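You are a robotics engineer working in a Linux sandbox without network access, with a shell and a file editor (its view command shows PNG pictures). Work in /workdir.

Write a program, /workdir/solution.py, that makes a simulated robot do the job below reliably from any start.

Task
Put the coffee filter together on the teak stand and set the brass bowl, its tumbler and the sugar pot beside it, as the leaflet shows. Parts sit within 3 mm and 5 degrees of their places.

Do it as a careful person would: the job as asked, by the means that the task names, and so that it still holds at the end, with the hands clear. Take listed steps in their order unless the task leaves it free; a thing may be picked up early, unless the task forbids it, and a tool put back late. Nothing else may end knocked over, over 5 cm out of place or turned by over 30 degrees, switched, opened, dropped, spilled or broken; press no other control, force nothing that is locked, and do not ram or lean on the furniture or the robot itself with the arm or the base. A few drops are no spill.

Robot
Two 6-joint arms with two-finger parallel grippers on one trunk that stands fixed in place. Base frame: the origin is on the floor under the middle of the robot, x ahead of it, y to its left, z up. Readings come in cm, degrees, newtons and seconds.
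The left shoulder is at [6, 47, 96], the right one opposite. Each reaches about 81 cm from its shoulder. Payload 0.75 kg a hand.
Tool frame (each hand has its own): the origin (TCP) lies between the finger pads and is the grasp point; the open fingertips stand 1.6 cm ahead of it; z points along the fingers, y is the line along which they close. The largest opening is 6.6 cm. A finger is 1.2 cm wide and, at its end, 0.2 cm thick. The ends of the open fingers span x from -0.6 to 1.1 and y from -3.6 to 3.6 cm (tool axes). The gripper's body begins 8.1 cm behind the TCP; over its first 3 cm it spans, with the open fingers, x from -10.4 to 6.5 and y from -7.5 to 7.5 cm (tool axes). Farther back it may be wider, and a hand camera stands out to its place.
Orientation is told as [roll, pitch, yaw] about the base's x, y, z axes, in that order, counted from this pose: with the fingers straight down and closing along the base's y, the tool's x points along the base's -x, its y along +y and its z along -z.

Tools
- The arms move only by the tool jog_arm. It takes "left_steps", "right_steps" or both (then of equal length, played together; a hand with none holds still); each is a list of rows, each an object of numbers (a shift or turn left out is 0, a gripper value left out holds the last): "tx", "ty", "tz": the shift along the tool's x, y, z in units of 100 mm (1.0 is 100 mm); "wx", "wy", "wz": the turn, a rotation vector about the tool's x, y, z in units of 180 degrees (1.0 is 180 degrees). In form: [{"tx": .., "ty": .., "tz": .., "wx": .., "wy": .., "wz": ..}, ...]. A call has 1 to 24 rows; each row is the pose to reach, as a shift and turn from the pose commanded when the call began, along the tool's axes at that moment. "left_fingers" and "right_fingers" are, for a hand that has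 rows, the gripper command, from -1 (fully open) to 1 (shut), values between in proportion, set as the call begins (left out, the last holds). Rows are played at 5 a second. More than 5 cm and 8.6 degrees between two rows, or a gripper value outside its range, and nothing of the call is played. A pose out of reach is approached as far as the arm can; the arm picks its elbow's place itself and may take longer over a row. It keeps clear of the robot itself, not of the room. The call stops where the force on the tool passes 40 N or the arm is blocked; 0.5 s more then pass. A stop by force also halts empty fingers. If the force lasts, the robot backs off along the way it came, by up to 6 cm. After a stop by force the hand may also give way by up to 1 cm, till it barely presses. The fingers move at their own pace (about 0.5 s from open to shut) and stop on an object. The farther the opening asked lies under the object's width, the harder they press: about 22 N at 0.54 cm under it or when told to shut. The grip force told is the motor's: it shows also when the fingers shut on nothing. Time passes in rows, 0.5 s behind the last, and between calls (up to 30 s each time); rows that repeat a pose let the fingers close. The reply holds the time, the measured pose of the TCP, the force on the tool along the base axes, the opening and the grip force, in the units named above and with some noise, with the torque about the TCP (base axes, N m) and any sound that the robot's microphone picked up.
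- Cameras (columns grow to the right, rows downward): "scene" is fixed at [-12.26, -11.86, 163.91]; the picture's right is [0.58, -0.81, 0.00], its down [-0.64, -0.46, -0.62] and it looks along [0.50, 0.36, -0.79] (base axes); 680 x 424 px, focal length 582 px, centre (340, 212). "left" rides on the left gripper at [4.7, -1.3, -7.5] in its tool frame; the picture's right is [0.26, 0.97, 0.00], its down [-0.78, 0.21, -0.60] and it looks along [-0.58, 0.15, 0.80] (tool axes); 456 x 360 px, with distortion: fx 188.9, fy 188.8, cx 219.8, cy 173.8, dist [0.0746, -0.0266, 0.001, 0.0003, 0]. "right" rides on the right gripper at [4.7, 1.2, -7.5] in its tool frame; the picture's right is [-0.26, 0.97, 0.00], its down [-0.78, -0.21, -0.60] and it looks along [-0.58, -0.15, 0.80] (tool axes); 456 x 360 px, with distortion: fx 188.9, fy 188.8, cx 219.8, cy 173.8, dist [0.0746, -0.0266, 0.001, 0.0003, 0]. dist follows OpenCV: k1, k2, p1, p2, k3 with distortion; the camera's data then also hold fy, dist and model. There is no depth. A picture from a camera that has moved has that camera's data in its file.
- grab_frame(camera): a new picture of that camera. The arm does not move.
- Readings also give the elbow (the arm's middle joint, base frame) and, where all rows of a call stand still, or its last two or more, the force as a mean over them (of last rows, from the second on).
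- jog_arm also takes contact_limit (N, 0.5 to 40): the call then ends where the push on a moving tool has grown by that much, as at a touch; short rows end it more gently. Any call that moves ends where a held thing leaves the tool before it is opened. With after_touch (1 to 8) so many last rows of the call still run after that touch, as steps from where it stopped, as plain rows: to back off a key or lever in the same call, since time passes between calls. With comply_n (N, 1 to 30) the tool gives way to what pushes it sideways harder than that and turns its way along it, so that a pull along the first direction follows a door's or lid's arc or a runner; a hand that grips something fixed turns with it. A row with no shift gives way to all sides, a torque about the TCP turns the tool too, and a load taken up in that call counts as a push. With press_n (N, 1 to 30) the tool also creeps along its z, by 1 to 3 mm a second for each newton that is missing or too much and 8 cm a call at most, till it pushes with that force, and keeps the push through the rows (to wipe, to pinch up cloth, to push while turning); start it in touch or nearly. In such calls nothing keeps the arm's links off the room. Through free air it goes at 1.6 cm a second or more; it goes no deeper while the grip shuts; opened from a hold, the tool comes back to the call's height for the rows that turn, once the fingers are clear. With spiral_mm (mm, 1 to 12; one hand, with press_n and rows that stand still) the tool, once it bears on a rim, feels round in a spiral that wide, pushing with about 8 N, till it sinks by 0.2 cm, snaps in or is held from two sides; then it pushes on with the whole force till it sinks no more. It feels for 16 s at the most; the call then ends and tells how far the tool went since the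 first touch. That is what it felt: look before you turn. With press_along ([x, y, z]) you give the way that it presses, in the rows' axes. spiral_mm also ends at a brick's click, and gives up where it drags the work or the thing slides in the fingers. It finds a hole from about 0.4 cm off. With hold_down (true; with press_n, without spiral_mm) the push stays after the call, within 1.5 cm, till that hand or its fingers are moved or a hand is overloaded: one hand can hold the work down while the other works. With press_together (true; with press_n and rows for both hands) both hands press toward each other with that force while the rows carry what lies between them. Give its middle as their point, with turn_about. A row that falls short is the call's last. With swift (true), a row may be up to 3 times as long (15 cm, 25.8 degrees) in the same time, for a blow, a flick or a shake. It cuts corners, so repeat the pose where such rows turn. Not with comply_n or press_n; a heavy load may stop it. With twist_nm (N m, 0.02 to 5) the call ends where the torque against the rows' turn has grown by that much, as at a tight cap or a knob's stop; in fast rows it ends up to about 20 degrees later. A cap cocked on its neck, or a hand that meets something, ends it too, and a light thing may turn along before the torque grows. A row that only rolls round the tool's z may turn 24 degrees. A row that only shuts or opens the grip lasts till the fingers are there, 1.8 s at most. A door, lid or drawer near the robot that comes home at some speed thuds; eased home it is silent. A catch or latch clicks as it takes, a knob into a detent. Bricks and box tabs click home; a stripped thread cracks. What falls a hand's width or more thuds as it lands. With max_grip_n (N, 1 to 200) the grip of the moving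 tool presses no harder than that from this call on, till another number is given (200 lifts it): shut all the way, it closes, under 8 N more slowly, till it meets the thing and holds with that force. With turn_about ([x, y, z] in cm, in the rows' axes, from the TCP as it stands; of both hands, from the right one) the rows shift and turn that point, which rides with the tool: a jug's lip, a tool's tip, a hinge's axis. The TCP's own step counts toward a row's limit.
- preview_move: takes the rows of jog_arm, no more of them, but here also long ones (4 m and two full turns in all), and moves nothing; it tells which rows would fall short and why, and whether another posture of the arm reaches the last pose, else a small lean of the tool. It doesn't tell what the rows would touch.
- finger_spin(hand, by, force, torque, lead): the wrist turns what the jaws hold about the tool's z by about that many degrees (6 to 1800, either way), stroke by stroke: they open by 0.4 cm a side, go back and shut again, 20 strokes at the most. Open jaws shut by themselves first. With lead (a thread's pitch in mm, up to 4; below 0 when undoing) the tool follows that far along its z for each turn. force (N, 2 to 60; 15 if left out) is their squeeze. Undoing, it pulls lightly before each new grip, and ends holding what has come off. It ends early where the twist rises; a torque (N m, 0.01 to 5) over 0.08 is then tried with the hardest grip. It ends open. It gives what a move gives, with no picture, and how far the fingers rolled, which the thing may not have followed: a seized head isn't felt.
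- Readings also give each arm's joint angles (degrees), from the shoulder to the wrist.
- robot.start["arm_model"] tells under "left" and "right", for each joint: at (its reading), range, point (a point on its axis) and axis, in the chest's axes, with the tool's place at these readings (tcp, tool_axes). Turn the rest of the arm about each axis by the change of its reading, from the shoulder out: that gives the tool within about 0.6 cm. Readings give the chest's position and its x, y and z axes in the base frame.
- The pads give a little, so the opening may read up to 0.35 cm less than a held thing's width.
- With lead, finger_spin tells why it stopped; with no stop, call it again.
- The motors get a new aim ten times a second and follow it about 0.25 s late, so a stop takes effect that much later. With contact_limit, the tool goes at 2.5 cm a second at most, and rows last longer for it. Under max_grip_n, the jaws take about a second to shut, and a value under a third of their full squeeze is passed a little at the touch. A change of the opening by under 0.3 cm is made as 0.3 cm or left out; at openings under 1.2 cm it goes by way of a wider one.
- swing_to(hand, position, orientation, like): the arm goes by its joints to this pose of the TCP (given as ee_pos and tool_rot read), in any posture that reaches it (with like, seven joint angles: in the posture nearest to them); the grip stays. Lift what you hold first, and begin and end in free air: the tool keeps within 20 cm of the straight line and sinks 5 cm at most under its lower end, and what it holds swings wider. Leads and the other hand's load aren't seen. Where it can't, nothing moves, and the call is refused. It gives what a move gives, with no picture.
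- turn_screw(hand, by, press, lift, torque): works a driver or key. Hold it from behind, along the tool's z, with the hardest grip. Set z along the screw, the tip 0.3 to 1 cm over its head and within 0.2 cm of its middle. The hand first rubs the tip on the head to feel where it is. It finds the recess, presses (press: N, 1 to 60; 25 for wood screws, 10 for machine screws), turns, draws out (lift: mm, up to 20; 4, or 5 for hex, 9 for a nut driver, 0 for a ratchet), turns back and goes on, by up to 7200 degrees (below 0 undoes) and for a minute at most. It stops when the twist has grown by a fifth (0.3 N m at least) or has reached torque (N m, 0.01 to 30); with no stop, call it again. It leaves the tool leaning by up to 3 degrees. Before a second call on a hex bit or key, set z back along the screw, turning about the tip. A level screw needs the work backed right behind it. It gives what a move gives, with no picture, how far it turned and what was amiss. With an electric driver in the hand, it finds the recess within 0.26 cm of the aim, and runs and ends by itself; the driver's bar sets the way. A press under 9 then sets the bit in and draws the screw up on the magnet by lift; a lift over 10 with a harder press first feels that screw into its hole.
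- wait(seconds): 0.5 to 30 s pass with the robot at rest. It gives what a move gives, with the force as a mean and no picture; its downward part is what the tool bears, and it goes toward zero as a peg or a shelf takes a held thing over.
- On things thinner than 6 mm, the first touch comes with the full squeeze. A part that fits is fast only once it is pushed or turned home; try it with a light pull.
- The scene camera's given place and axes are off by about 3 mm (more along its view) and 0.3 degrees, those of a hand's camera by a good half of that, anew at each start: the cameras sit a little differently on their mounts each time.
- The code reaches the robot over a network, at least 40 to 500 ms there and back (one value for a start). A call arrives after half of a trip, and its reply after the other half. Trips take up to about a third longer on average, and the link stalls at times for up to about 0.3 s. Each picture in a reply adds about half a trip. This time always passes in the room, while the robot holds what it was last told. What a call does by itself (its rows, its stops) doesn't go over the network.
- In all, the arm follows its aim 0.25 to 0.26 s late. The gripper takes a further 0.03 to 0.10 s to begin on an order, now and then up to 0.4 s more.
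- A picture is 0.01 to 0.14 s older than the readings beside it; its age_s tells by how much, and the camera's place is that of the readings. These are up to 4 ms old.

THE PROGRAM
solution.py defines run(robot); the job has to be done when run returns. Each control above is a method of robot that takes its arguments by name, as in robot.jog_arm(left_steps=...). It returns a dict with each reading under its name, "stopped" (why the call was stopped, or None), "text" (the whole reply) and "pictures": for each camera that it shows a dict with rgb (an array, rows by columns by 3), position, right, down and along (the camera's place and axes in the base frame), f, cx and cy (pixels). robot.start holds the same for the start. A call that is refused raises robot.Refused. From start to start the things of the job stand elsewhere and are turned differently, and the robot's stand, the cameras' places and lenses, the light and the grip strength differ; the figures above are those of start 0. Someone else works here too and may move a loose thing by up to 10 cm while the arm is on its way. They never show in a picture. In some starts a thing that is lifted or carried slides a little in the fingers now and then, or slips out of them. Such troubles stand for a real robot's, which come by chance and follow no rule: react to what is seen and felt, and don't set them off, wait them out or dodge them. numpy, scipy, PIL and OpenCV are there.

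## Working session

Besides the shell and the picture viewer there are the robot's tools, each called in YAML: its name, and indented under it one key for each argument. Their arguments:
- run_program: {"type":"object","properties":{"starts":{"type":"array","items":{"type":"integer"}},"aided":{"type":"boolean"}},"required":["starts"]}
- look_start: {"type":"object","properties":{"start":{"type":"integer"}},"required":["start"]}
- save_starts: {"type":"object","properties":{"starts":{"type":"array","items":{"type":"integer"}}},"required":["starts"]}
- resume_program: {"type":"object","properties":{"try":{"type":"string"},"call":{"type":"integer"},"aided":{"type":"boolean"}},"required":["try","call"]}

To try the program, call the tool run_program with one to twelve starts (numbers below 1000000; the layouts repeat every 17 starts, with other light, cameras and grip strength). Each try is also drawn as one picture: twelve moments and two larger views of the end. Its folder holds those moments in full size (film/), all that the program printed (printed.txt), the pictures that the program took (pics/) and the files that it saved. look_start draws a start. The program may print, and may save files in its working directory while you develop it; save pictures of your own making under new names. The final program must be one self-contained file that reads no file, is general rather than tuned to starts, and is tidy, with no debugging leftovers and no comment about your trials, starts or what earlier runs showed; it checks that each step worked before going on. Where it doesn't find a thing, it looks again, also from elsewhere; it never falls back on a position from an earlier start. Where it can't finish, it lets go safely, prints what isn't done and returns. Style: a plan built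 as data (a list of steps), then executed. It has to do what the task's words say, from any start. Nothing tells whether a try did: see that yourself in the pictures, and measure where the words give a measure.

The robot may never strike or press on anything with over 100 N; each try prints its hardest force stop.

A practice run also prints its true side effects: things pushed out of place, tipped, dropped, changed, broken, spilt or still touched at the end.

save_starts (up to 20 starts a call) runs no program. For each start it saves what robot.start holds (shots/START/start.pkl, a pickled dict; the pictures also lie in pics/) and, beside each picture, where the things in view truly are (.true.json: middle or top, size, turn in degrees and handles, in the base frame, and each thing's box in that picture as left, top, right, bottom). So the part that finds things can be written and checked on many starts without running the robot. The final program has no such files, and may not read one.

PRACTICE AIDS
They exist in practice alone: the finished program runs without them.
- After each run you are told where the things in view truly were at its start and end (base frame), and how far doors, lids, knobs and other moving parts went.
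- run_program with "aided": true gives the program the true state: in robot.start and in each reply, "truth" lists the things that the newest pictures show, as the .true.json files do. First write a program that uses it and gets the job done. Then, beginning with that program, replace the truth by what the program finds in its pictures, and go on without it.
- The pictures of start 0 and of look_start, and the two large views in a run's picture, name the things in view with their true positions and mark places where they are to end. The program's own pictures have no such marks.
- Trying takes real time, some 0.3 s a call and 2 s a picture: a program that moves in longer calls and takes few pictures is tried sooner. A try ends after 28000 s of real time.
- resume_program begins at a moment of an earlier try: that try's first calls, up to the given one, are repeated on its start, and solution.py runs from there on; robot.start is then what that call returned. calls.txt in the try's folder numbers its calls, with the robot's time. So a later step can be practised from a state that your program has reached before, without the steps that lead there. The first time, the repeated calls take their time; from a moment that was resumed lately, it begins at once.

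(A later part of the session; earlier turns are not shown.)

```bash
cd /workdir && cat src/1_* src/2_*
```

```text
"""Put the coffee filter together on its stand and set bowl, tumbler and sugar pot beside it.

The stand is the reference for everything: each picture of it tells where the camera, and so
the soft arm, truly is.  Parts are found by colour and outline, measured by fitting their edges,
measured again in the hand, and lowered into their seats in small corrected moves.
Lengths are in cm, angles in degrees, places in the base frame.
"""
import copy
import itertools
import operator
from collections import Counter, namedtuple
from contextlib import suppress
from functools import partial

import cv2
import numpy as np
from scipy.linalg import block_diag
from scipy.ndimage import gaussian_filter1d
from scipy.spatial.transform import Rotation

TABLE = 76.0
WIDE_OPEN = 6.6
HOVER = 5.5
HEADROOM = 1.2
FINGERTIP = 1.6
UP = np.array([0.0, 0.0, 1.0])
FINGERS_DOWN = np.diag([-1.0, 1.0, -1.0])


class Trouble(Exception):
    """Something did not work out; the step may be tried again."""


# ---------------------------------------------------------------------------------- geometry

def turn(degrees):
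    """Rotation matrices of rotation vectors."""
    flat = Rotation.from_rotvec(np.radians(degrees).reshape(-1, 3))
    return flat.as_matrix().reshape(np.shape(degrees) + (3,))


def angles(rotation):
    """Rotation vectors of rotation matrices."""
    flat = Rotation.from_matrix(rotation.reshape(-1, 3, 3))
    return np.degrees(flat.as_rotvec()).reshape(rotation.shape[:-1])


def frame(place, rotation=np.eye(3)):
    matrix = np.zeros(np.broadcast_shapes(np.shape(place)[:-1], rotation.shape[:-2]) + (4, 4))
    matrix[..., :3, :3], matrix[..., :3, 3], matrix[..., 3, 3] = rotation, place, 1
    return matrix


def nudge(step):
    """The frame of a shift and a rotation vector."""
    return frame(step[..., :3], turn(step[..., 3:6]))


def step_of(matrix):
    return np.concatenate([matrix[..., :3, 3], angles(matrix[..., :3, :3])], -1)


def inverse(matrix):
    return np.linalg.inv(matrix)


def carry(matrix, points):
    """Points of a frame, told in the frame around it."""
    return points @ np.swapaxes(matrix[..., :3, :3], -1, -2) + matrix[..., None, :3, 3]


def tool_frame(pose):
    """The frame of [x, y, z, roll, pitch, yaw], as the robot counts these."""
    pose = np.asarray(pose, float)
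    flat = Rotation.from_euler('xyz', pose[..., 3:].reshape(-1, 3), degrees=True)
    return frame(pose[..., :3], flat.as_matrix().reshape(pose.shape[:-1] + (3, 3)) @ FINGERS_DOWN)


def tool_pose(matrix):
    flat = Rotation.from_matrix(matrix[..., :3, :3].reshape(-1, 3, 3) @ FINGERS_DOWN)
    places = matrix[..., :3, 3]
    return np.concatenate([places, flat.as_euler('xyz', degrees=True).reshape(places.shape)], -1)


def wound(poses, yaw):
    """The same poses with their yaws counted to within half a turn of this one."""
    return poses + np.multiply.outer(np.round((yaw - poses[..., 5]) / 360), [0, 0, 0, 0, 0, 360])


def length(vectors):
    return np.linalg.norm(vectors, axis=-1)


def unit(vectors):
    return vectors / (length(vectors)[..., None] + 1e-12)


def tilt_of(matrix):
    return np.degrees(np.arccos(np.clip(matrix[..., 2, 2], -1, 1)))


def raised(poses, height):
    return poses + np.multiply.outer(height, [0, 0, 1, 0, 0, 0])


def bearing(vectors):
    return np.degrees(np.arctan2(vectors[..., 1], vectors[..., 0]))


def flat_on_table(matrix):
    return frame(np.r_[matrix[:2, 3], TABLE], turn(UP * bearing(matrix[:3, 0])))


def ring(radius, z, count=72, centre=(0, 0)):
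    """A closed anticlockwise polygon."""
    angle = np.linspace(0, 2 * np.pi, count + 1)
    return np.c_[centre[0] + radius * np.cos(angle), centre[1] + radius * np.sin(angle),
                 np.full(count + 1, z)]


# ------------------------------------------------------------------------------------ things

class Shape:
    """Something that can be fitted to a picture; eyes and points are told in its own frame.

    Even in poor light it matches by at least `faintest` where it truly is.
    """
    faintest = 0.4

    def edges(self, eye, held):
        """Pairs of a polyline and a sign: 1 if it is brighter to its left, -1 if darker, or 0."""
        raise NotImplementedError

    def hides(self, points, eye, margin):
        return np.zeros(len(points), bool)


class Stand(Shape):
    name, faintest = 'teak stand', 0.3
    corner = half_depth, half_width, height = 5.0, 14.0, 1.8
    recesses = {'left': (9.6, 3.1), 'middle': (0.0, 3.58), 'right': (-9.6, 2.78)}

    def edges(self, eye, held):
        corners = np.array([[-1, -1, 1], [1, -1, 1], [1, 1, 1], [-1, 1, 1]]) * self.corner
        sides = [(np.linspace(start, end, int(2.2 * length(end - start))), 1)
                 for start, end in zip(corners, np.roll(corners, -1, 0))]
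        return sides + [(ring(radius, self.height - 0.05, 60, (0, y)), -1)
                        for y, radius in self.recesses.values()]


class Grip:
    """How a part is held: by its outside, knob or wall, which is `width` wide, at a height on
    the part and `depth` behind the fingertips, the hand leaning by no more than `lean`.

    Fingers that are rolled by `roll` touch a wall under its lip too.
    """
    PLAY = {'outside': [0.25, 0.04, 0.25, 0.4, 2, 0.4], 'knob': [0.2, 0.05, 0.2, 1.2, 2, 1.2],
            'wall': [0.25, 0.15, 0.25, 3, 3, 2]}

    def __init__(self, kind, width, height, depth=FINGERTIP, roll=0, lean=40):
        self.kind, self.width, self.height = kind, width, height
        self.depth, self.roll, self.lean = depth, roll, lean
        self.contact, self.play = np.array([0.28, 0, FINGERTIP - depth]), self.PLAY[kind]
        lip, self.sides = (depth / 4, (-1, 1)) if kind == 'wall' else (0, (0,))
        self.gape, self.slack = np.minimum(width + lip + np.array([2.0, 1.1]), WIDE_OPEN)

    def fits(self, opening):
        return -min(0.4, self.width / 2) < opening - self.width < 0.4

    def slides(self, hold, down):
        """The frames that a part may pass through on its way out of the fingers.

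        A pinched wall swings round as its lip nears the fingertips, until it hangs by the lip.
        """
        down = unit(down * [1, 0, 1])
        if self.kind != 'wall':
            return frame(np.outer(np.arange(0.7, 3.6, 0.7), down)) @ hold
        left = np.r_[np.arange(self.depth - 0.7, 1, -0.7), 0.8, 0.45, 0.25, 0.12, 0.02]
        swing = np.degrees(np.arctan(0.45 / left) - np.arctan(0.45 / self.depth))
        swing = turn(np.outer(swing, np.cross([0, np.sign(hold[1, 3]), 0], down)))
        lips = self.contact + np.outer(self.depth - left, down)
        return frame(lips, swing) @ frame(-self.contact) @ hold

    def before_fingers(self, points, side):
        """For points of a part held on this side of the TCP: which finger can't hide them."""
        if self.kind == 'wall':
            return np.tile([side > 0, side < 0], (len(points), 1))
        return np.tile((points[:, 2:] > self.height) | (self.kind == 'outside'), 2)


class Turned(Shape):
    """A round shape whose `profile` lists (radius, height), with its grips, the best first."""

    def __init__(self, name, colour, grips, profile):
        self.name, self.colour, self.grips = name, colour, grips
        self.profile = np.array(profile, float)
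        self.radius, self.height = self.profile.max(0)
        self.hull = np.vstack([ring(radius, z, 8) for radius, z in profile])
        self.middle = self.height / 2 * UP

    def distance(self, points):
        """How far points are from the cylinder around it."""
        x, y, z = np.moveaxis(points - self.middle, -1, 0)
        return np.hypot(np.maximum(0, np.hypot(x, y) - self.radius),
                        np.maximum(0, np.abs(z) - self.height / 2))

    def tipped(self, tilt, axis):
        """Its frame when it is tilted about a level axis and just touches the level 0."""
        cos, sin = np.cos(np.radians(tilt)), np.sin(np.radians(tilt))
        return frame(UP * (self.profile @ [sin, -cos]).max(), turn(tilt * np.asarray(axis)))

    def resting(self, place, tilt, heading, spread):
        """It as a body that rests with its middle over a place, tilted towards a heading."""
        pose = self.tipped(tilt, turn(heading * UP)[:, 1])
        middle = carry(pose, self.middle[None])[0]
        return Body(self, frame(place - middle * [1, 1, 0]) @ pose, spread, place + middle * UP)


class Part(Turned):
    """An upright part, which is recognised where its likeness is at least `sure`.

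    `rings` lists (radius, height, bead, sign), where a bead is the radius of a rolled edge,
    negative for its inner outline; `held_rings` show instead where it mirrors the fingers.  One
    sees in down to `floor`.  `lying` tells the tilt at which it comes to rest if it falls over,
    and how it is gripped then.
    """

    def __init__(self, name, colour, sure, grips, profile, rings, held_rings=None, floor=np.inf,
                 lying=None):
        super().__init__(name, colour, grips, profile)
        self.sure, self.floor = sure, floor
        self.rings, self.held_rings = rings, held_rings or rings
        self.toppled = lying and Toppled(self, *lying)
        self.discs = np.vstack([np.linspace(low, high, 2 + int(high[1] - low[1]))
                                for low, high in zip(profile, profile[1:])])

    def leans(self, grip):
        """The angles between its axis and the fingers that may serve for a grip."""
        return range(10, -grip.lean - 1, -5)

    def clearance(self, grip):
        """How far the hand must rise from a grip to be clear of the part."""
        return self.height - grip.height + grip.depth + 0.8

    def edges(self, eye, held):
        lines = []
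        for radius, z, bead, sign in self.held_rings if held else self.rings:
            line = ring(radius, z, int(12 + 22 * radius))
            outward = np.cross(np.cross(UP, line), eye - line)
            lines.append((line + bead * unit(outward), sign))
        return lines

    def hides(self, points, eye, margin):
        radius, z = self.discs.T
        rise = eye[2] - points[:, 2:]
        share = (z - points[:, 2:]) / np.where(np.abs(rise) < 1e-6, 1e-6, rise)
        crossing = points[:, None, :2] + share[..., None] * (eye - points)[:, None, :2]
        beyond = length(crossing) - radius
        between = (z > points[:, 2:] + 0.3) & (share > 0) & (share < 1)
        looks_in = (points[:, 2] > self.floor) & ~(between & (beyond > -0.3)).any(1)
        return (between & (beyond < margin)).any(1) & ~looks_in


class Toppled(Turned):
    """A part that has fallen over, and shows its outline and the near halves of its rims."""

    def __init__(self, part, tilt, grip):
        super().__init__(part.name, 'brass' if part.colour == 'brass' else 'steel', [grip],
                         part.profile)
        self.tilt = tilt

    def leans(self, grip):
        return np.outer([-1, 1], self.tilt + np.arange(-60, 11, 10)).ravel()

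    def clearance(self, grip):
        return grip.width / 2 + grip.depth + 0.8

    def edges(self, eye, held):
        lines = [ring(radius, z, int(6 + 15 * radius)) for radius, z in self.profile]
        for low, high in zip(self.profile, self.profile[1:]):
            (radius, z), (flare, rise) = low, high - low
            if rise > 0.5:
                wall = np.linspace(low, high, int(3 * rise) + 3)[1:]
                cos = np.clip((radius + flare / rise * (eye[2] - z)) / length(eye[:2]), -1, 1)
                for angle in np.arctan2(eye[1], eye[0]) + np.arccos(cos) * np.array([-1, 1]):
                    lines.append(wall[:, [0, 0, 1]] * [np.cos(angle), np.sin(angle), 1])
        return [(line, 0) for line in lines]

    def hides(self, points, eye, margin):
        rays = points + np.multiply.outer(np.geomspace(0.1, 10, 40), unit(eye - points))
        radius = np.interp(rays[..., 2], *self.profile.T[::-1], left=-1, right=-1)
        return (length(rays[..., :2]) < radius + margin).any(0)


class Fingers(Shape):
    """The two fingers at an opening, in the tool's frame."""
    outline = np.array([[[1.9, 2.225, -3.4], [0.845, 0.263, 1.6]],
                        [[0.8, 0.024, 1.6], [-0.2, 0.024, 1.6]],
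                        [[-0.103, 0.012, 1.6], [-2.555, 0.664, -5.4]],
                        [[0.027, 0.254, -0.8], [-1.445, 0.645, -5.0]]])
    blade = np.array([[0.82, 0, 1.6], [0.85, 0.26, 1.6], [-0.15, 0, 1.6], [-0.15, 0.26, 1.6],
                      [2.2, 0.6, -5], [2.25, 2.85, -5], [-2.7, 0.7, -5.8], [-2.7, 2.9, -5.8]])
    root = np.array([[x, y, z] for y in (0, 2.9) for x, z in (
        (2.3, -4.4), (2.9, -5.2), (2.9, -6.2), (-1.3, -5.8), (-1.3, -8.5), (2, -8))])

    def __init__(self, opening):
        self.opening = opening

    def on_side(self, points, side):
        return (points + [0, self.opening / 2, 0]) * [1, side, 1]

    def edges(self, eye, held):
        return [(np.linspace(*self.on_side(edge, side), count)[2:-1], -side) for side in (-1, 1)
                for edge, count in zip(self.outline, (30, 16, 30, 20))]

    def hulls(self, side):
        return [self.on_side(hull, side) for hull in (self.blade, self.root)]


class Body:
    """A shape at a pose that is known to within a spread of shifts, and of turns about a pivot."""

    def __init__(self, shape, pose, spread, pivot=None):
        self.shape, self.pose, self.spread, self.pivot = shape, pose, spread, pivot

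    @property
    def place(self):
        return self.pose[:3, 3]

    @property
    def middle(self):
        return carry(self.pose, self.shape.middle[None])[0]

    def distance(self, points):
        return self.shape.distance(carry(inverse(self.pose), points))

    def moved(self, step):
        pivot = self.place if self.pivot is None else self.pivot
        return frame(pivot) @ nudge(step) @ frame(-pivot) @ self.pose


class Load(Body):
    """A part in the hand, in the tool's frame; `match` tells how well it showed there at first."""

    def __init__(self, shape, grip, hold):
        super().__init__(shape, hold, grip.play, grip.contact)
        self.grip, self.grasped, self.match = grip, hold, 1.0
        self.clearance = shape.clearance(grip)


STAND = Stand()
LOWER_POT = Part('lower pot', 'steel', 0.6,
                 [Grip('outside', 5.8, 3.4, lean=25), Grip('outside', 5.8, 4.6)],
                 profile=[(2.9, 0), (2.9, 6.0)],
                 rings=[(2.82, 5.92, 0.06, 1), (2.67, 5.92, -0.06, -1), (2.88, 0.08, 0, 1)],
                 lying=(90, Grip('outside', 5.6, 3.0)))
UPPER_POT = Part('upper pot', 'dark', 0.6,
                 [Grip('outside', 5.8, 4.6, lean=25), Grip('outside', 5.8, 5.8)],
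                 profile=[(2.5, 0), (2.5, 1.0), (2.9, 1.01), (2.9, 7.2)],
                 rings=[(2.79, 7.15, 0.06, 1), (2.63, 7.15, -0.06, -1)], floor=2.5,
                 lying=(90, Grip('outside', 5.6, 4.0)))
PLUNGER = Part('plunger', 'steel', 0.8, [Grip('knob', 1.2, 3.4, depth=1.1)],
               profile=[(2.45, 0), (2.45, 0.25), (0.2, 0.26), (0.2, 2.8), (0.6, 2.81), (0.6, 3.95)],
               rings=[(2.41, 0.25, 0.05, 1), (0.5, 3.75, 0.17, 0)],
               held_rings=[(2.41, 0.25, 0.05, 1), (0.56, 3.95, 0, 1)],
               lying=(117, Grip('knob', 1.2, 3.4, depth=0.35)))
LID = Part('lid', 'steel', 0.7, [Grip('knob', 1.7, 2.2, depth=0.5)],
           profile=[(3.17, 0), (3.1, 1.15), (0.85, 1.5), (0.85, 2.7)],
           rings=[(3.0, 1.23, 0.05, 1), (3.07, 0.33, 0.08, 1)],
           lying=(145, Grip('outside', 6.3, 0.5, depth=0.6)))
BOWL = Part('brass bowl', 'brass', 0.6, [Grip('wall', 0.55, 3.9, depth=2.55, roll=14, lean=30)],
            profile=[(3.35, 0), (3.95, 3.8), (4.4, 3.81), (4.4, 4.0)],
            rings=[(4.4, 4.0, 0, 1), (3.86, 3.97, 0, 0), (3.4, 0.1, 0, 0)])
TUMBLER = Part('brass tumbler', 'brass', 0.6, [Grip('wall', 0.5, 7.3, depth=3.1, roll=6, lean=15),
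                                               Grip('wall', 0.55, 7.3, depth=2.1, roll=12)],
               profile=[(2.05, 0), (2.8, 7.2), (3.2, 7.21), (3.2, 7.4)],
               rings=[(3.2, 7.4, 0, 1), (2.73, 7.38, 0, 0), (2.05, 0.04, 0, 0)],
               lying=(81, Grip('outside', 4.7, 4.3)))
SUGAR_POT = Part('sugar pot', 'white', 0.8, [Grip('outside', 5.2, 2.8)],
                 profile=[(2.6, 0), (2.6, 4.2)],
                 rings=[(2.48, 4.19, 0.1, 1), (2.58, 0.15, 0, 1)],
                 lying=(90, Grip('outside', 5.0, 2.3)))

# Each step sets a part into a recess of the stand, or onto the `seat` that stands in that recess.
# Its foot ends `level` above the table and is guided for the last `depth` of the way down.
Step = namedtuple('Step', 'part recess seat level depth')
PLAN = [Step(LOWER_POT, 'left', None, level=1.0, depth=0.8),
        Step(UPPER_POT, 'left', LOWER_POT, level=6.0, depth=1.0),
        Step(PLUNGER, 'left', UPPER_POT, level=9.0, depth=4.2),
        Step(LID, 'left', UPPER_POT, level=12.25, depth=0.95),
        Step(BOWL, 'middle', None, level=1.0, depth=0.8),
        Step(TUMBLER, 'middle', BOWL, level=1.4, depth=0.0),
        Step(SUGAR_POT, 'right', None, level=1.0, depth=0.8)]
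```

```bash
cd /workdir && cat src/3_* src/4_*
```

```text
# ------------------------------------------------------------------------------------ vision

class Picture:
    """A picture with its lens; `pose` is the best knowledge of where it was taken from."""

    def __init__(self, data):
        self.rgb = data['rgb'].astype(np.float32)
        self.tone = cv2.GaussianBlur(np.sqrt(self.rgb + 4), (0, 0), 0.6)
        axes = np.array([data['right'], data['down'], data['along']]).T
        self.pose = frame(data['position'], Rotation.from_matrix(axes).as_matrix())
        self.focal = np.array([data['f'], data.get('fy', data['f'])])
        self.centre = np.array([data['cx'], data['cy']])
        self.distortion = data.get('dist', np.zeros(5))
        self.clear = np.zeros(self.rgb.shape[:2] + (2,), np.uint8)
        self.clear[3:-3, 3:-3] = 1

    def pixels(self, points):
        """Where points of the camera's frame show."""
        k1, k2, p1, p2 = self.distortion[:4]
        x, y = np.moveaxis(points[..., :2] / np.maximum(points[..., 2:], 0.05), -1, 0)
        r2 = np.minimum(x * x + y * y, 2.6)
        gain = 1 + k1 * r2 + k2 * r2 * r2
        x, y = np.clip(x, -9, 9), np.clip(y, -9, 9)
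        return self.centre + self.focal * np.stack(
            [x * gain + 2 * p1 * x * y + p2 * (r2 + 2 * x * x),
             y * gain + 2 * p2 * x * y + p1 * (r2 + 2 * y * y)], -1)

    def hide(self, corners, finger):
        """Marks a convex piece of a finger, given in the camera's frame, as blocking the view."""
        lines = np.linspace(corners[:, None], corners[None], 8).reshape(-1, 3)
        lines = lines[lines[:, 2] > 0.3]
        hull = cv2.convexHull(self.pixels(lines).round().astype(np.int32))
        mask = self.clear[..., finger].copy()
        cv2.fillConvexPoly(mask, hull, 0)
        self.clear[..., finger] = cv2.polylines(mask, [hull], True, 0, 7)

    def shows(self, pixels, before=False):
        """Which pixels show the room, or else a finger that the thing looked for lies before."""
        middle = np.array(self.rgb.shape[1::-1]) / 2
        return ((np.abs(pixels - middle) < middle - 3).all(-1)
                & ((sample(self.clear, pixels, cv2.INTER_NEAREST) > 0) | before).all(-1))


def sample(image, pixels, mode=cv2.INTER_LINEAR):
    return cv2.remap(image, pixels.astype(np.float32), None, mode)


class EdgeFit:
    """Moves a shape until its edges lie on those of a picture.

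    `view` maps a stack of parameter vectors to the shape's frames as the camera sees them, and
    `blockers` lists other shapes with such a frame.  A `held` shape is partly before the fingers.
    Afterwards `count` tells how many edge points show and `match` how well they fit, from 0 to 1.
    """

    def __init__(self, picture, shape, view, blockers=(), held=None):
        self.picture, self.shape, self.view = picture, shape, view
        self.blockers, self.held = blockers, held
        self.match, self.count = 0.0, 0

    @property
    def refuted(self):
        """Enough of the shape should show, but it doesn't."""
        return self.count > 30 and self.match < self.shape.faintest

    def linearise(self, values, root):
        """Lists the visible edge points and how each moves across its edge with the values."""
        views = self.view(np.vstack([values, values + 1e-3 * root.T]))
        eye = inverse(views[0])[:3, 3]
        lines = self.shape.edges(eye, bool(self.held))
        points = np.vstack([line[:-1] for line, _ in lines])
        ahead = np.vstack([line[:-1] + 0.01 * np.diff(line, axis=0) for line, _ in lines])
        signs = np.concatenate([np.full(len(line) - 1, sign) for line, sign in lines])
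        before = (self.held.grip.before_fingers(points, self.held.place[1]) if self.held
                  else np.zeros((len(points), 2), bool))
        seen = carry(views, points)
        pixels = self.picture.pixels(seen)
        along = self.picture.pixels(carry(views[0], ahead)) - pixels[0]
        normals = unit(along[:, ::-1] * [1, -1])
        slopes = ((pixels[1:] - pixels[0]) * normals).sum(-1).T / 1e-3
        shown = ((seen[0, :, 2] > 0.5 * length(seen[0])) & self.picture.shows(pixels[:1], before)[0]
                 & ~self.shape.hides(points, eye, -0.03))
        for other, view in self.blockers:
            back = inverse(view)
            shown &= ~other.hides(carry(back, seen[0]), back[:3, 3], 0.2)
        self.at, self.normals, self.slopes, self.signs, self.before = (
            column[shown] for column in (pixels[0], normals, slopes, signs, before))

    def contrast(self, reach):
        """The edge strength at half-pixel offsets across each edge point."""
        offsets = np.arange(-reach - 0.75, reach + 0.76, 0.5)
        across = self.at[:, None] + offsets[:, None] * self.normals[:, None]
        sideways = 1.2 * self.normals[:, None, ::-1] * [1, -1]
        tone = sum(sample(self.picture.tone, across + k * sideways, cv2.INTER_CUBIC)
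                   for k in (-1, 0, 1))
        slope = (tone[:, 3:] - tone[:, :-3]) / 4.5
        usable = self.picture.shows((across[:, 3:] + across[:, :-3]) / 2, self.before[:, None])
        usable &= self.signs[:, None] * slope[..., 1] >= 0
        return offsets[:-3] + 0.75, length(slope) * usable

    def search(self, scale, start):
        """Samples ever narrower clouds of changes for the one with the most edge under it."""
        reach = 3 * scale * np.percentile(length(self.slopes), 90)
        _, weights, axes = np.linalg.svd(self.slopes, full_matrices=False)
        axes = axes[scale * weights > 0.15 * np.sqrt(len(self.slopes))]
        if reach < 3 or not len(axes):
            return 0
        offsets, strength = self.contrast(int(min(reach, 45)) + 2)
        strength = strength / (strength + 0.5)
        slopes, rows = self.slopes @ axes.T, np.arange(len(self.slopes))
        mean, cloud = np.zeros(len(axes)), np.eye(len(axes)) * scale ** 2
        random = np.random.default_rng(0)
        for _ in range(8):
            blur = np.sqrt(np.median(((slopes @ cloud) * slopes).sum(1)))
            smooth = gaussian_filter1d(strength, max(0.5, 0.5 * blur), axis=1)
            trials = random.multivariate_normal(mean, cloud, 2000)
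            columns = np.clip(((trials @ slopes.T - offsets[0]) * 2).round(), 0, len(offsets) - 1)
            scores = smooth[rows, columns.astype(int)].sum(1)
            costs = 0.3 * (length(start + trials @ axes) / max(scale, 1)) ** 2
            best = trials[np.argsort(costs - scores)[:60]]
            mean, cloud = best.mean(0), 1.3 * np.atleast_2d(np.cov(best.T))
        return mean @ axes

    def refine(self, reach, start):
        """A robust least-squares step towards the nearest edges."""
        offsets, strength = self.contrast(reach + 0.5)
        rows, last = np.arange(len(strength)), len(offsets) - 2
        peak = np.clip((strength * np.exp(-0.5 * (offsets / reach) ** 2)).argmax(1), 1, last)
        for _ in range(2):
            before, here, after = (strength[rows, peak + k] for k in (-1, 0, 1))
            peak = np.clip(peak + (after > here) - (before > here), 1, last)
        before, here, after = (strength[rows, peak + k] for k in (-1, 0, 1))
        trust = (here >= np.maximum(np.maximum(before, after), 0.15)) * here / (here + 0.4)
        bend = np.minimum(before - 2 * here + after, -1e-6)
        found = offsets[peak] + 0.25 * (before - after) / bend
        change = np.zeros(len(start))
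        for _ in range(5):
            misses = found - self.slopes @ change
            weights = trust * np.clip(1 - (misses / reach) ** 2, 0, 1) ** 2 / 0.7 ** 2
            self.information = self.slopes.T @ (weights[:, None] * self.slopes) + np.eye(len(start))
            change = np.linalg.solve(self.information, self.slopes.T @ (weights * found) - start)
        self.support = trust * (np.abs(misses) < 1)
        return change

    def solve(self, values, covariance, rounds=((0.3,), (1, 0.3), (2.5, 0.8, 0.3))):
        """The best values and their covariance, looked for near first and then farther off."""
        variances, axes = np.linalg.eigh(covariance)
        root = (axes * np.sqrt(np.abs(variances)))[:, variances > 1e-10]
        best, result = -np.inf, (values, covariance)
        for scales in rounds:
            moved = np.zeros(root.shape[1])
            for stage, size in ([(self.search, scale) for scale in scales]
                                + [(self.refine, reach) for reach in (2.5, 2, 1.5, 1.5)]):
                self.linearise(values + root @ moved, root)
                if len(self.slopes) < 12:
                    break
                moved += stage(size, moved)
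            else:
                score = (self.support - 0.3).sum() - 0.2 * moved @ moved
                if score > best:
                    best, self.count = score, len(self.slopes)
                    self.match = self.support.sum() / (self.count + 5)
                    result = values + root @ moved, root @ np.linalg.solve(self.information, root.T)
            if self.count < 30:
                break
        return result


class JointFit(EdgeFit):
    """Fits a body to several pictures at once."""

    def __init__(self, pictures, body, others):
        super().__init__(None, body.shape, body.moved)
        rooms = [inverse(picture.pose) for picture in pictures]
        self.fits = [EdgeFit(picture, body.shape, lambda steps, room=room: room @ body.moved(steps),
                             [(other.shape, room @ other.pose) for other in others])
                     for picture, room in zip(pictures, rooms)]

    def linearise(self, values, root):
        for fit in self.fits:
            fit.linearise(values, root)
        self.slopes = np.vstack([fit.slopes for fit in self.fits])

    def contrast(self, reach):
        offsets, strengths = zip(*(fit.contrast(reach) for fit in self.fits if len(fit.slopes)))
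        return offsets[0], np.vstack(strengths)


def ramp(values, low, high):
    return np.clip((values - low) / (high - low), 0, 1)


class TopView:
    """A picture laid flat on a level plane over the table, with its colours told apart."""
    per_cm = 3
    grid = np.moveaxis(np.mgrid[12:80:1 / per_cm, -50:62:1 / per_cm], 0, -1)

    def __init__(self, picture, height):
        self.picture = picture
        seen = carry(inverse(picture.pose), self.points(height))
        self.pixels = picture.pixels(seen).astype(np.float32)
        ahead = seen[..., 2] > 0.5 * length(seen)
        self.known = (picture.shows(self.pixels) & ahead).astype(np.float32)
        rgb = sample(cv2.GaussianBlur(picture.rgb, (0, 0), 0.7), self.pixels)
        red, green, blue = np.moveaxis(rgb, -1, 0)
        warmth = (red - blue) / (np.maximum(red, blue) + 3)
        hue = (green - blue) / np.maximum(red - blue, 2)
        wood = (warmth > 0.3) & (hue < 0.35) & (self.known > 0)
        light = green / (np.median(red[wood]) if wood.any() else 80)
        grey = ramp(np.abs(warmth + 0.07), 0.4, 0.25)
        self.colours = {
            'teak': ramp(warmth, 0.12, 0.25) * ramp(warmth, 0.85, 0.7)
            * ramp(hue, 0.27, 0.38) * ramp(hue, 0.72, 0.6),
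            'brass': ramp(warmth, 0.6, 0.78) * ramp(hue, 0.3, 0.42),
            'steel': grey * ramp(light, 0.2, 0.4),
            'dark': ramp(light, 0.4, 0.2) * ramp(warmth, 0.6, 0.4),
            'white': grey * ramp(light, 0.9, 1.5)}

    @classmethod
    def points(cls, height):
        return np.dstack([cls.grid, np.full(cls.grid.shape[:2], TABLE + height)])

    def offsets(self, reach):
        count = int(reach * self.per_cm)
        return np.mgrid[-count:count + 1, -count:count + 1] / self.per_cm

    def mean(self, values, region):
        """The mean over a region round every place; what isn't seen counts as zero."""
        return cv2.filter2D((values * self.known).astype(np.float32), -1,
                            (region / region.sum()).astype(np.float32),
                            borderType=cv2.BORDER_CONSTANT)

    def shifted(self, layer, offset):
        matrix = np.c_[np.eye(2), -offset[::-1] * self.per_cm]
        return cv2.warpAffine(layer, matrix, layer.shape[1::-1])

    def rim(self, radius):
        """How much brighter it is inside a circle round every place than outside, from -1 to 1."""
        tone, total = np.log(self.picture.rgb[..., 1] + 12), 0
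        for direction in ring(1, 0, 24)[:-1, :2]:
            inner, outer = (sample(tone, self.shifted(self.pixels, direction * (radius + gap)))
                            for gap in (-0.17, 0.17))
            total += np.tanh((inner - outer) / 0.25) * self.shifted(self.known, direction * radius)
        return total / 24


def stand_guesses(picture):
    """Poses of the stand that the teak colour suggests, the likeliest first."""
    view = TopView(picture, STAND.height)
    teak, (x, y) = view.colours['teak'], view.offsets(18)
    guesses = []
    for yaw in range(-90, 90, 5):
        cos, sin = np.cos(np.radians(yaw)), np.sin(np.radians(yaw))
        beyond = np.maximum(np.abs(cos * x + sin * y) - STAND.half_depth,
                            np.abs(cos * y - sin * x) - STAND.half_width)
        score = (view.mean(teak - 0.3, beyond < 0)
                 - view.mean(teak - 0.3, (beyond > 0.5) & (beyond < 3)))
        best = np.unravel_index(score.argmax(), score.shape)
        guesses.append((score[best], frame(np.r_[view.grid[best], TABLE], turn(UP * yaw))))
    return sorted(guesses, key=lambda guess: -guess[0])


def likeness(picture, part, level):
    """How much every place looks like the part standing at a level, and how much is in view."""
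    height = part.rings[0][1]
    rims = [radius + bead for radius, z, bead, _ in part.rings if abs(z - height) < 0.3]
    radius = rims[0]
    view = TopView(picture, level + height)
    distance = np.hypot(*view.offsets(radius + 2))
    colour = view.colours[part.colour]
    score = np.mean([sign * view.rim(size) for size, sign in zip(rims, (1, -1))], 0)
    score += 0.6 * view.mean(colour - 0.5, distance < rims[-1] - 0.25)
    if part.colour != 'dark':
        score -= 0.3 * view.mean(colour, (distance > radius + 0.4) & (distance < radius + 1.2))
    if part is LID:
        knob = TopView(picture, level + part.height - 0.4)
        score += 0.4 * (knob.mean(knob.colours['dark'], distance < 0.7)
                        - 0.5 * knob.mean(1, distance < 0.7))
    return cv2.dilate(score.astype(np.float32), None), view.mean(1, distance < radius + 0.5)


def patchiness(picture, shape):
    """How much every place is amid a patch of a shape's colour, and how much is in view."""
    view = TopView(picture, 0.8 * shape.radius)
    distance, colour = np.hypot(*view.offsets(6)), view.colours[shape.colour]
    around = view.mean(colour, (distance > 4.5) & (distance < 6))
    return view.mean(colour, distance < 2) - 0.6 * around, view.mean(1, distance < 2)


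def pooled(maps):
    """The mean of several pictures' scores, each given with its shares in view."""
    scores, shares = np.sum(maps, 0)
    return scores / np.maximum(shares + 0.1, 1)


def foot_evidence(picture, part, pose):
    """Positive if the foot of a lying pot, and not its grey or dark mouth, mirrors the wood."""
    def colour(points):
        return np.median(sample(picture.rgb, picture.pixels(carry(view, points))[None])[0], 0) + 8

    view, wall = inverse(picture.pose) @ pose, ring(part.radius, part.height / 2, 24)
    wall_red, _, wall_blue = colour(wall[np.argsort(wall @ pose[2, :3])[-5:]])
    dark = (part.colour == 'dark') * 0.6 * (np.median(picture.rgb[..., 0]) + 8)
    evidence = 0
    for z, outward in ((0, -1), (part.height, 1)):
        end = ring(part.radius / 2, z, 8)
        facing = outward * unit(inverse(view)[:3, 3] - z * UP)[2]
        if facing > 0.2 and picture.shows(picture.pixels(carry(view, end))[None]).all():
            red, _, blue = colour(end)
            warm = np.log(red / blue * wall_blue / wall_red) - 0.2 * facing
            evidence -= outward * (facing - 0.2) * min(warm, 1 - dark / red)
    return evidence
```

```bash
cd /workdir && cat src/7_*
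```

```text
# --------------------------------------------------------------------------------- workplace

class Workplace:
    """What is known of the table, and the ways of looking that keep it up to date."""
    # Viewpoints as (arm, x and y from the stand's middle, height, yaw).
    SURVEY = [(1, -7, -14, 30, 0), (1, -7, 0, 27, 20), (0, -7, 12, 30, 0), (0, -7, -4, 27, -20),
              (0, -14, 16, 31, 25), (0, 0, 8, 33, -40), (1, -14, -18, 31, -25), (1, 0, -8, 33, 40),
              (1, -19, -10, 28, 0), (0, -19, 12, 28, 0)]
    # Spreads of the pose: of the stand, which slides easily, and of parts.
    CREEP = [0.06, 0.06, 0, 0, 0, 0.15]
    STANDING = [0.4, 0.4, 0.02, 0, 0, 0]
    PERCHED = [0.3, 0.3, 0.3, 3, 3, 0]
    SEATED = [0.05, 0.05, 0.02, 0, 0, 0]
    LYING = [0.4, 0.4, 0.1, 2, 2, 5]

    def __init__(self, robot):
        self.robot = robot
        self.arms = [Arm(robot, 'left'), Arm(robot, 'right')]
        self.stand, self.space, self.working = None, None, None
        self.bodies, self.seated, self.mistakes = {}, set(), []

    def grab(self, camera):
        return Picture(self.robot.grab_frame(camera=camera)['pictures'][camera])

    def snap(self, arm):
        """A picture from the hand, placed by the arm's estimate and with the fingers masked."""
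        picture, fingers = self.grab(arm.side), Fingers(arm.opening)
        arm.forget_play()
        if arm.opening > WIDE_OPEN - 0.1 and not arm.mount_known:
            fit = EdgeFit(picture, fingers, lambda errors: inverse(arm.camera_on_tool(errors)))
            result = fit.solve(arm.errors, arm.covariance)
            if fit.match > 0.45:
                (arm.errors, arm.covariance), arm.mount_known = result, True
        for finger, side in enumerate((-1, 1)):
            for hull in fingers.hulls(side):
                picture.hide(carry(inverse(arm.camera_on_tool(arm.errors)), hull), finger)
        picture.pose = arm.camera(arm.errors)
        return picture

    def measure(self, arm, picture, parts=()):
        """Fits the load, the stand and the parts, which corrects the arm too; returns the fits."""
        bodies = [body for body in (arm.held, self.stand) if body]
        bodies += [self.bodies[part] for part in parts]
        spreads = np.concatenate([body.spread for body in bodies])
        values = np.r_[arm.errors, np.zeros(len(spreads))]
        covariance = block_diag(arm.covariance, np.diag(spreads ** 2))

        def pose(values, body):
            if body not in bodies:
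                return body.pose
            return body.moved(values[..., 30 + 6 * bodies.index(body):][..., :6])

        def view(values, body):
            if body is arm.held:
                return inverse(arm.camera_on_tool(values[..., :30])) @ pose(values, body)
            seen = inverse(arm.camera(values[..., :30]))
            if body.shape in self.seated:
                seen = seen @ pose(values, self.stand) @ inverse(self.stand.pose)
            return seen @ pose(values, body)

        fits = {}
        for body in bodies:
            blockers = [(other.shape, view(values, other))
                        for other in (arm.held, *self.bodies.values()) if other not in (None, body)]
            fit = fits[body.shape] = EdgeFit(picture, body.shape, partial(view, body=body),
                                             blockers, body if body is arm.held else None)
            result = fit.solve(values, covariance)
            if fit.match > 0.4:
                values, covariance = result
        arm.errors, arm.covariance = values[:30], covariance[:30, :30]
        picture.pose = arm.camera(arm.errors)
        for body in bodies:
            if body is not self.stand:
                body.pose = pose(values, body)
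        self.shift_stand(pose(values, self.stand))
        return fits

    def sight(self, arm, part):
        """Measures a part that should lie under the hand."""
        body = self.bodies[part]
        expected = body.place
        match = self.measure(arm, self.snap(arm), [part])[body.shape].match
        note('sight', part.name, match, body.place, tilt_of(body.pose), length(body.place - expected))
        if match < 0.42:
            self.mistakes.append(body)
        if match < 0.42 or length(body.place - expected) > 1:
            raise Trouble(f'the {part.name} is not where it was')

    def shift_stand(self, pose):
        for part in self.seated:
            self.bodies[part].pose = pose @ inverse(self.stand.pose) @ self.bodies[part].pose
        self.stand.pose = pose

    def draw_back(self, arm):
        """Brings the hand from wherever it starts to its parking place, keeping it high."""
        outward = arm.pose()[:2] - arm.shoulder[:2]
        near = arm.parking.copy()
        near[:2] = arm.shoulder[:2] + 22 * unit(outward)
        near[5] = bearing(outward) / 2
        arm.move(near, arm.parking, opening=WIDE_OPEN)

    def go(self, arm, goal, opening=None):
        """Travels to a pose over the table, with the other arm out of the way."""
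        if self.working is not arm:
            self.park()
            self.working = arm
            arm.move(arm.gate, opening=opening)
        waypoints = self.space.route(arm, goal, opening or arm.opening) if self.space else [goal]
        arm.move(*waypoints, opening=opening)

    def park(self):
        arm = self.working
        if arm:
            self.go(arm, arm.gate)
            arm.move(arm.parking)
            self.working = None

    def arm_for(self, place):
        """The arm at work if it has the place well within reach, or else the nearer one."""
        if self.working and length((place - self.working.shoulder)[:2]) < 66:
            return self.working
        return min(self.arms, key=lambda arm: length(place - arm.shoulder))

    def view(self, arm, place, height, yaw=0):
        """A picture of the place from as steeply above as the arm reaches."""
        pitches, shares = np.mgrid[10:-50:-10, 1:0.4:-0.1].T.reshape(-1, 2).T
        places = place + np.outer(1 - shares, arm.shoulder - place) * [1, 1, 0]
        poses = arm.viewpoints(places, height, pitches, yaw)
        self.go(arm, poses[(arm.joints_for(poses)[1] > 6).argmax()], WIDE_OPEN)
        return self.snap(arm)

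    def stand_in(self, picture, spread=(1, 1, 1, 3, 3, 3)):
        """The stand's pose as a picture shows it, or None."""
        best, room = (0.55, None), inverse(picture.pose)
        for _, guess in stand_guesses(picture)[:3]:
            blockers = [(part, room @ guess @ inverse(self.stand.pose) @ body.pose
                         if part in self.seated else room @ body.pose)
                        for part, body in self.bodies.items()]
            fit = EdgeFit(picture, STAND, lambda steps: room @ guess @ nudge(steps), blockers)
            step, _ = fit.solve(np.zeros(6), np.diag(spread) ** 2)
            if fit.count > 120 and fit.match > best[0]:
                best = (fit.match, guess @ nudge(step))
        return best[1]

    def find_stand(self):
        """Finds the stand with the scene camera or, failing that, with a hand's."""
        pose = self.stand_in(self.grab('scene'), [1, 1, 0, 0, 0, 3])
        for arm, (x, y) in itertools.product(self.arms, ((46, 8), (52, 0), (42, 20), (42, -12))):
            if pose is None:
                pose = self.stand_in(self.view(arm, np.array([x, y * arm.sign, TABLE + 3]), 32))
        if pose is None:
            raise Trouble('the stand is not to be seen')
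        self.stand = Body(STAND, flat_on_table(pose), self.CREEP)

    def locate(self, arm, picture):
        """Finds from the stand where a picture was taken; tells whether that worked."""
        seen = None if arm.anchored else self.stand_in(picture)
        if seen is not None:
            ends = np.array([[0, -STAND.half_width, 0], [0, STAND.half_width, 0]])
            moved = length(carry(seen, ends) - carry(self.stand.pose, ends)).max()
            if self.space and moved > 2:
                self.shift_stand(flat_on_table(seen))
            arm.anchor(self.stand.pose @ inverse(seen) @ picture.pose)
        arm.anchored = self.measure(arm, picture)[STAND].match > 0.5
        return arm.anchored

    def likeness(self, pictures, part, level):
        """How much every place looks like the part; less so where it was looked for in vain."""
        return pooled([likeness(picture, part, level) for picture in pictures]) - sum(
            0.15 * (length(TopView.grid - body.place[:2]) < 1.5)
            for body in self.mistakes if body.shape is part)

    def on_stand(self):
        """Which places of a top view lie on the stand."""
        places = carry(inverse(self.stand.pose), TopView.points(0))
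        return (np.abs(places) < STAND.corner).all(-1)

    def recognise(self, pictures, parts):
        """Places the parts where the pictures agree on them, the surest first; returns the rest."""
        on_stand = self.on_stand()
        maps = {part: np.where(on_stand, self.likeness(pictures, part, STAND.height),
                               self.likeness(pictures, part, 0)) for part in parts}
        taken = [body for part, body in self.bodies.items() if part not in parts]
        while maps:
            for (part, scores), body in itertools.product(maps.items(), taken):
                apart = 0.7 * (part.radius + body.shape.radius)
                scores[length(TopView.grid - body.place[:2]) < apart] = -1
            part = max(maps, key=lambda part: maps[part].max() - part.sure)
            if maps[part].max() < part.sure:
                break
            cell = np.unravel_index(maps.pop(part).argmax(), on_stand.shape)
            level, spread = (STAND.height, self.PERCHED) if on_stand[cell] else (0, self.STANDING)
            self.bodies[part] = Body(part, frame(TopView.points(level)[cell]), spread)
            taken = [self.bodies[part]]
        return list(maps)

    def survey(self, parts):
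        """Looks from one viewpoint after the other until all the parts are recognised."""
        pictures, missing = [], parts
        for count, (side, x, y, height, yaw) in enumerate(self.SURVEY):
            arm = self.arms[side]
            picture = self.view(arm, carry(self.stand.pose, np.array([[x, y, 3]]))[0], height, yaw)
            if self.locate(arm, picture):
                pictures.append(picture)
            if count % 2 and count > 2 and len(pictures) > 1:
                missing = self.recognise(pictures, parts)
                if not missing and all(arm.anchored for arm in self.arms):
                    break
        note('survey', len(pictures), [part.name for part in missing])
        if len(pictures) < 2:
            self.stand = None if self.space is None else self.stand
            raise Trouble('the stand is not to be seen from the hands')
        self.space = self.space or Space(self.stand, self.bodies)
        return pictures, missing

    def patches(self, pictures, part):
        """Places in the working area that have a part's colour, the likeliest first."""
        scores = pooled([patchiness(picture, part.toppled or part) for picture in pictures])
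        x, y, _ = np.moveaxis(carry(inverse(self.stand.pose), TopView.points(0)), -1, 0)
        scores[(x < Space.TABLE_EDGE + 1) | (x > self.space.back) | (np.abs(y) > 28)] = 0
        for body in self.space.without(part).bodies.values():
            scores[length(TopView.grid - body.place[:2]) < body.shape.radius + 1] = 0
        while scores.max() > 0.1:
            cell = np.unravel_index(scores.argmax(), scores.shape)
            yield TopView.points(STAND.height * self.on_stand()[cell])[cell]
            scores[length(TopView.grid - TopView.grid[cell]) < 3.5] = 0

    def try_out(self, pictures, part, body):
        """Fits a guess at how a part rests, and tells how well that serves."""
        others = [other for other in self.space.without(part).bodies.values()
                  if length(other.place - body.place) < 15]
        fit = JointFit(pictures, body, others)
        body.pose = body.moved(fit.solve(np.zeros(6), np.diag(body.spread) ** 2, [(1, 0.3)])[0])
        loose = [other for other in others if other.shape not in self.seated]
        if ((inverse(self.stand.pose) @ [*body.middle, 1])[0] < Space.TABLE_EDGE
                or any(other.distance(body.middle) == 0 for other in loose)):
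            return 0
        return fit.match - 0.1 * sum(length(other.middle - body.middle) < 3
                                     for other in self.mistakes if other.shape is body.shape)

    def find_fallen(self, pictures, part, hint, credit=0):
        """Looks for a part that may lean or lie, at a hinted place and where its colour is.

        That it stands at the hinted place gets a `credit`, if its looks already speak for that.
        """
        best, toppled = (0.45, None), part.toppled
        for place in itertools.chain([hint], itertools.islice(self.patches(pictures, part), 17)):
            guesses = [part.resting(place, tilt, heading, [1, 1, 0.5, 8, 8, 0])
                       for tilt, step in ((0, 360), (25, 60)) for heading in range(0, 360, step)]
            guesses += [toppled.resting(place, toppled.tilt, heading, [1, 1, 0.15, 1, 1, 10])
                        for heading in range(0, 360, 30) if toppled]
            scored = [(self.try_out(pictures, part, body)
                       + credit * (place is hint and body.shape is part), body) for body in guesses]
            note('  fallen?', place, ' | '.join(f'{s:.2f} t{tilt_of(b.pose):.0f} h{bearing(b.pose[:3, 2]):.0f}' for s, b in sorted(scored, key=cost_of)[:-5:-1]))
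            best = max(best, *scored, key=cost_of)
            if best[0] > 0.55:
                break
        body = best[1]
        if body:
            body.spread = self.PERCHED if body.shape is part else self.LYING
            self.bodies[part] = body
            if body.shape is toppled and toppled.tilt == 90:
                self.tell_ends_apart(pictures, part)

    def tell_ends_apart(self, pictures, part):
        """Looks at an end of a lying pot, as its outline is alike either way round."""
        body = self.bodies[part]
        arm = self.arm_for(body.place)
        pitches, yaws = np.mgrid[-45:-15:10, -120:121:10].reshape(2, -1)
        poses = arm.viewpoints(body.pivot, 16, pitches, yaws + bearing(body.place - arm.shoulder))
        facing = unit((tool_frame(poses) @ arm.mount)[:, :3, 3] - body.pivot) @ body.pose[:3, 2]
        costs = self.space.costs(arm, poses, None, 0, WIDE_OPEN, 0) - 20 * np.abs(facing)
        self.go(arm, poses[costs.argmin()], WIDE_OPEN)
        pictures = [self.snap(arm), *pictures]
        self.measure(arm, pictures[0], [part])
        note('ends', np.array([foot_evidence(picture, part, body.pose) for picture in pictures]))
        if sum(foot_evidence(picture, part, body.pose) for picture in pictures) < 0:
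            body.pose = body.pose @ frame(part.height * UP, turn(np.array([180, 0, 0])))
```

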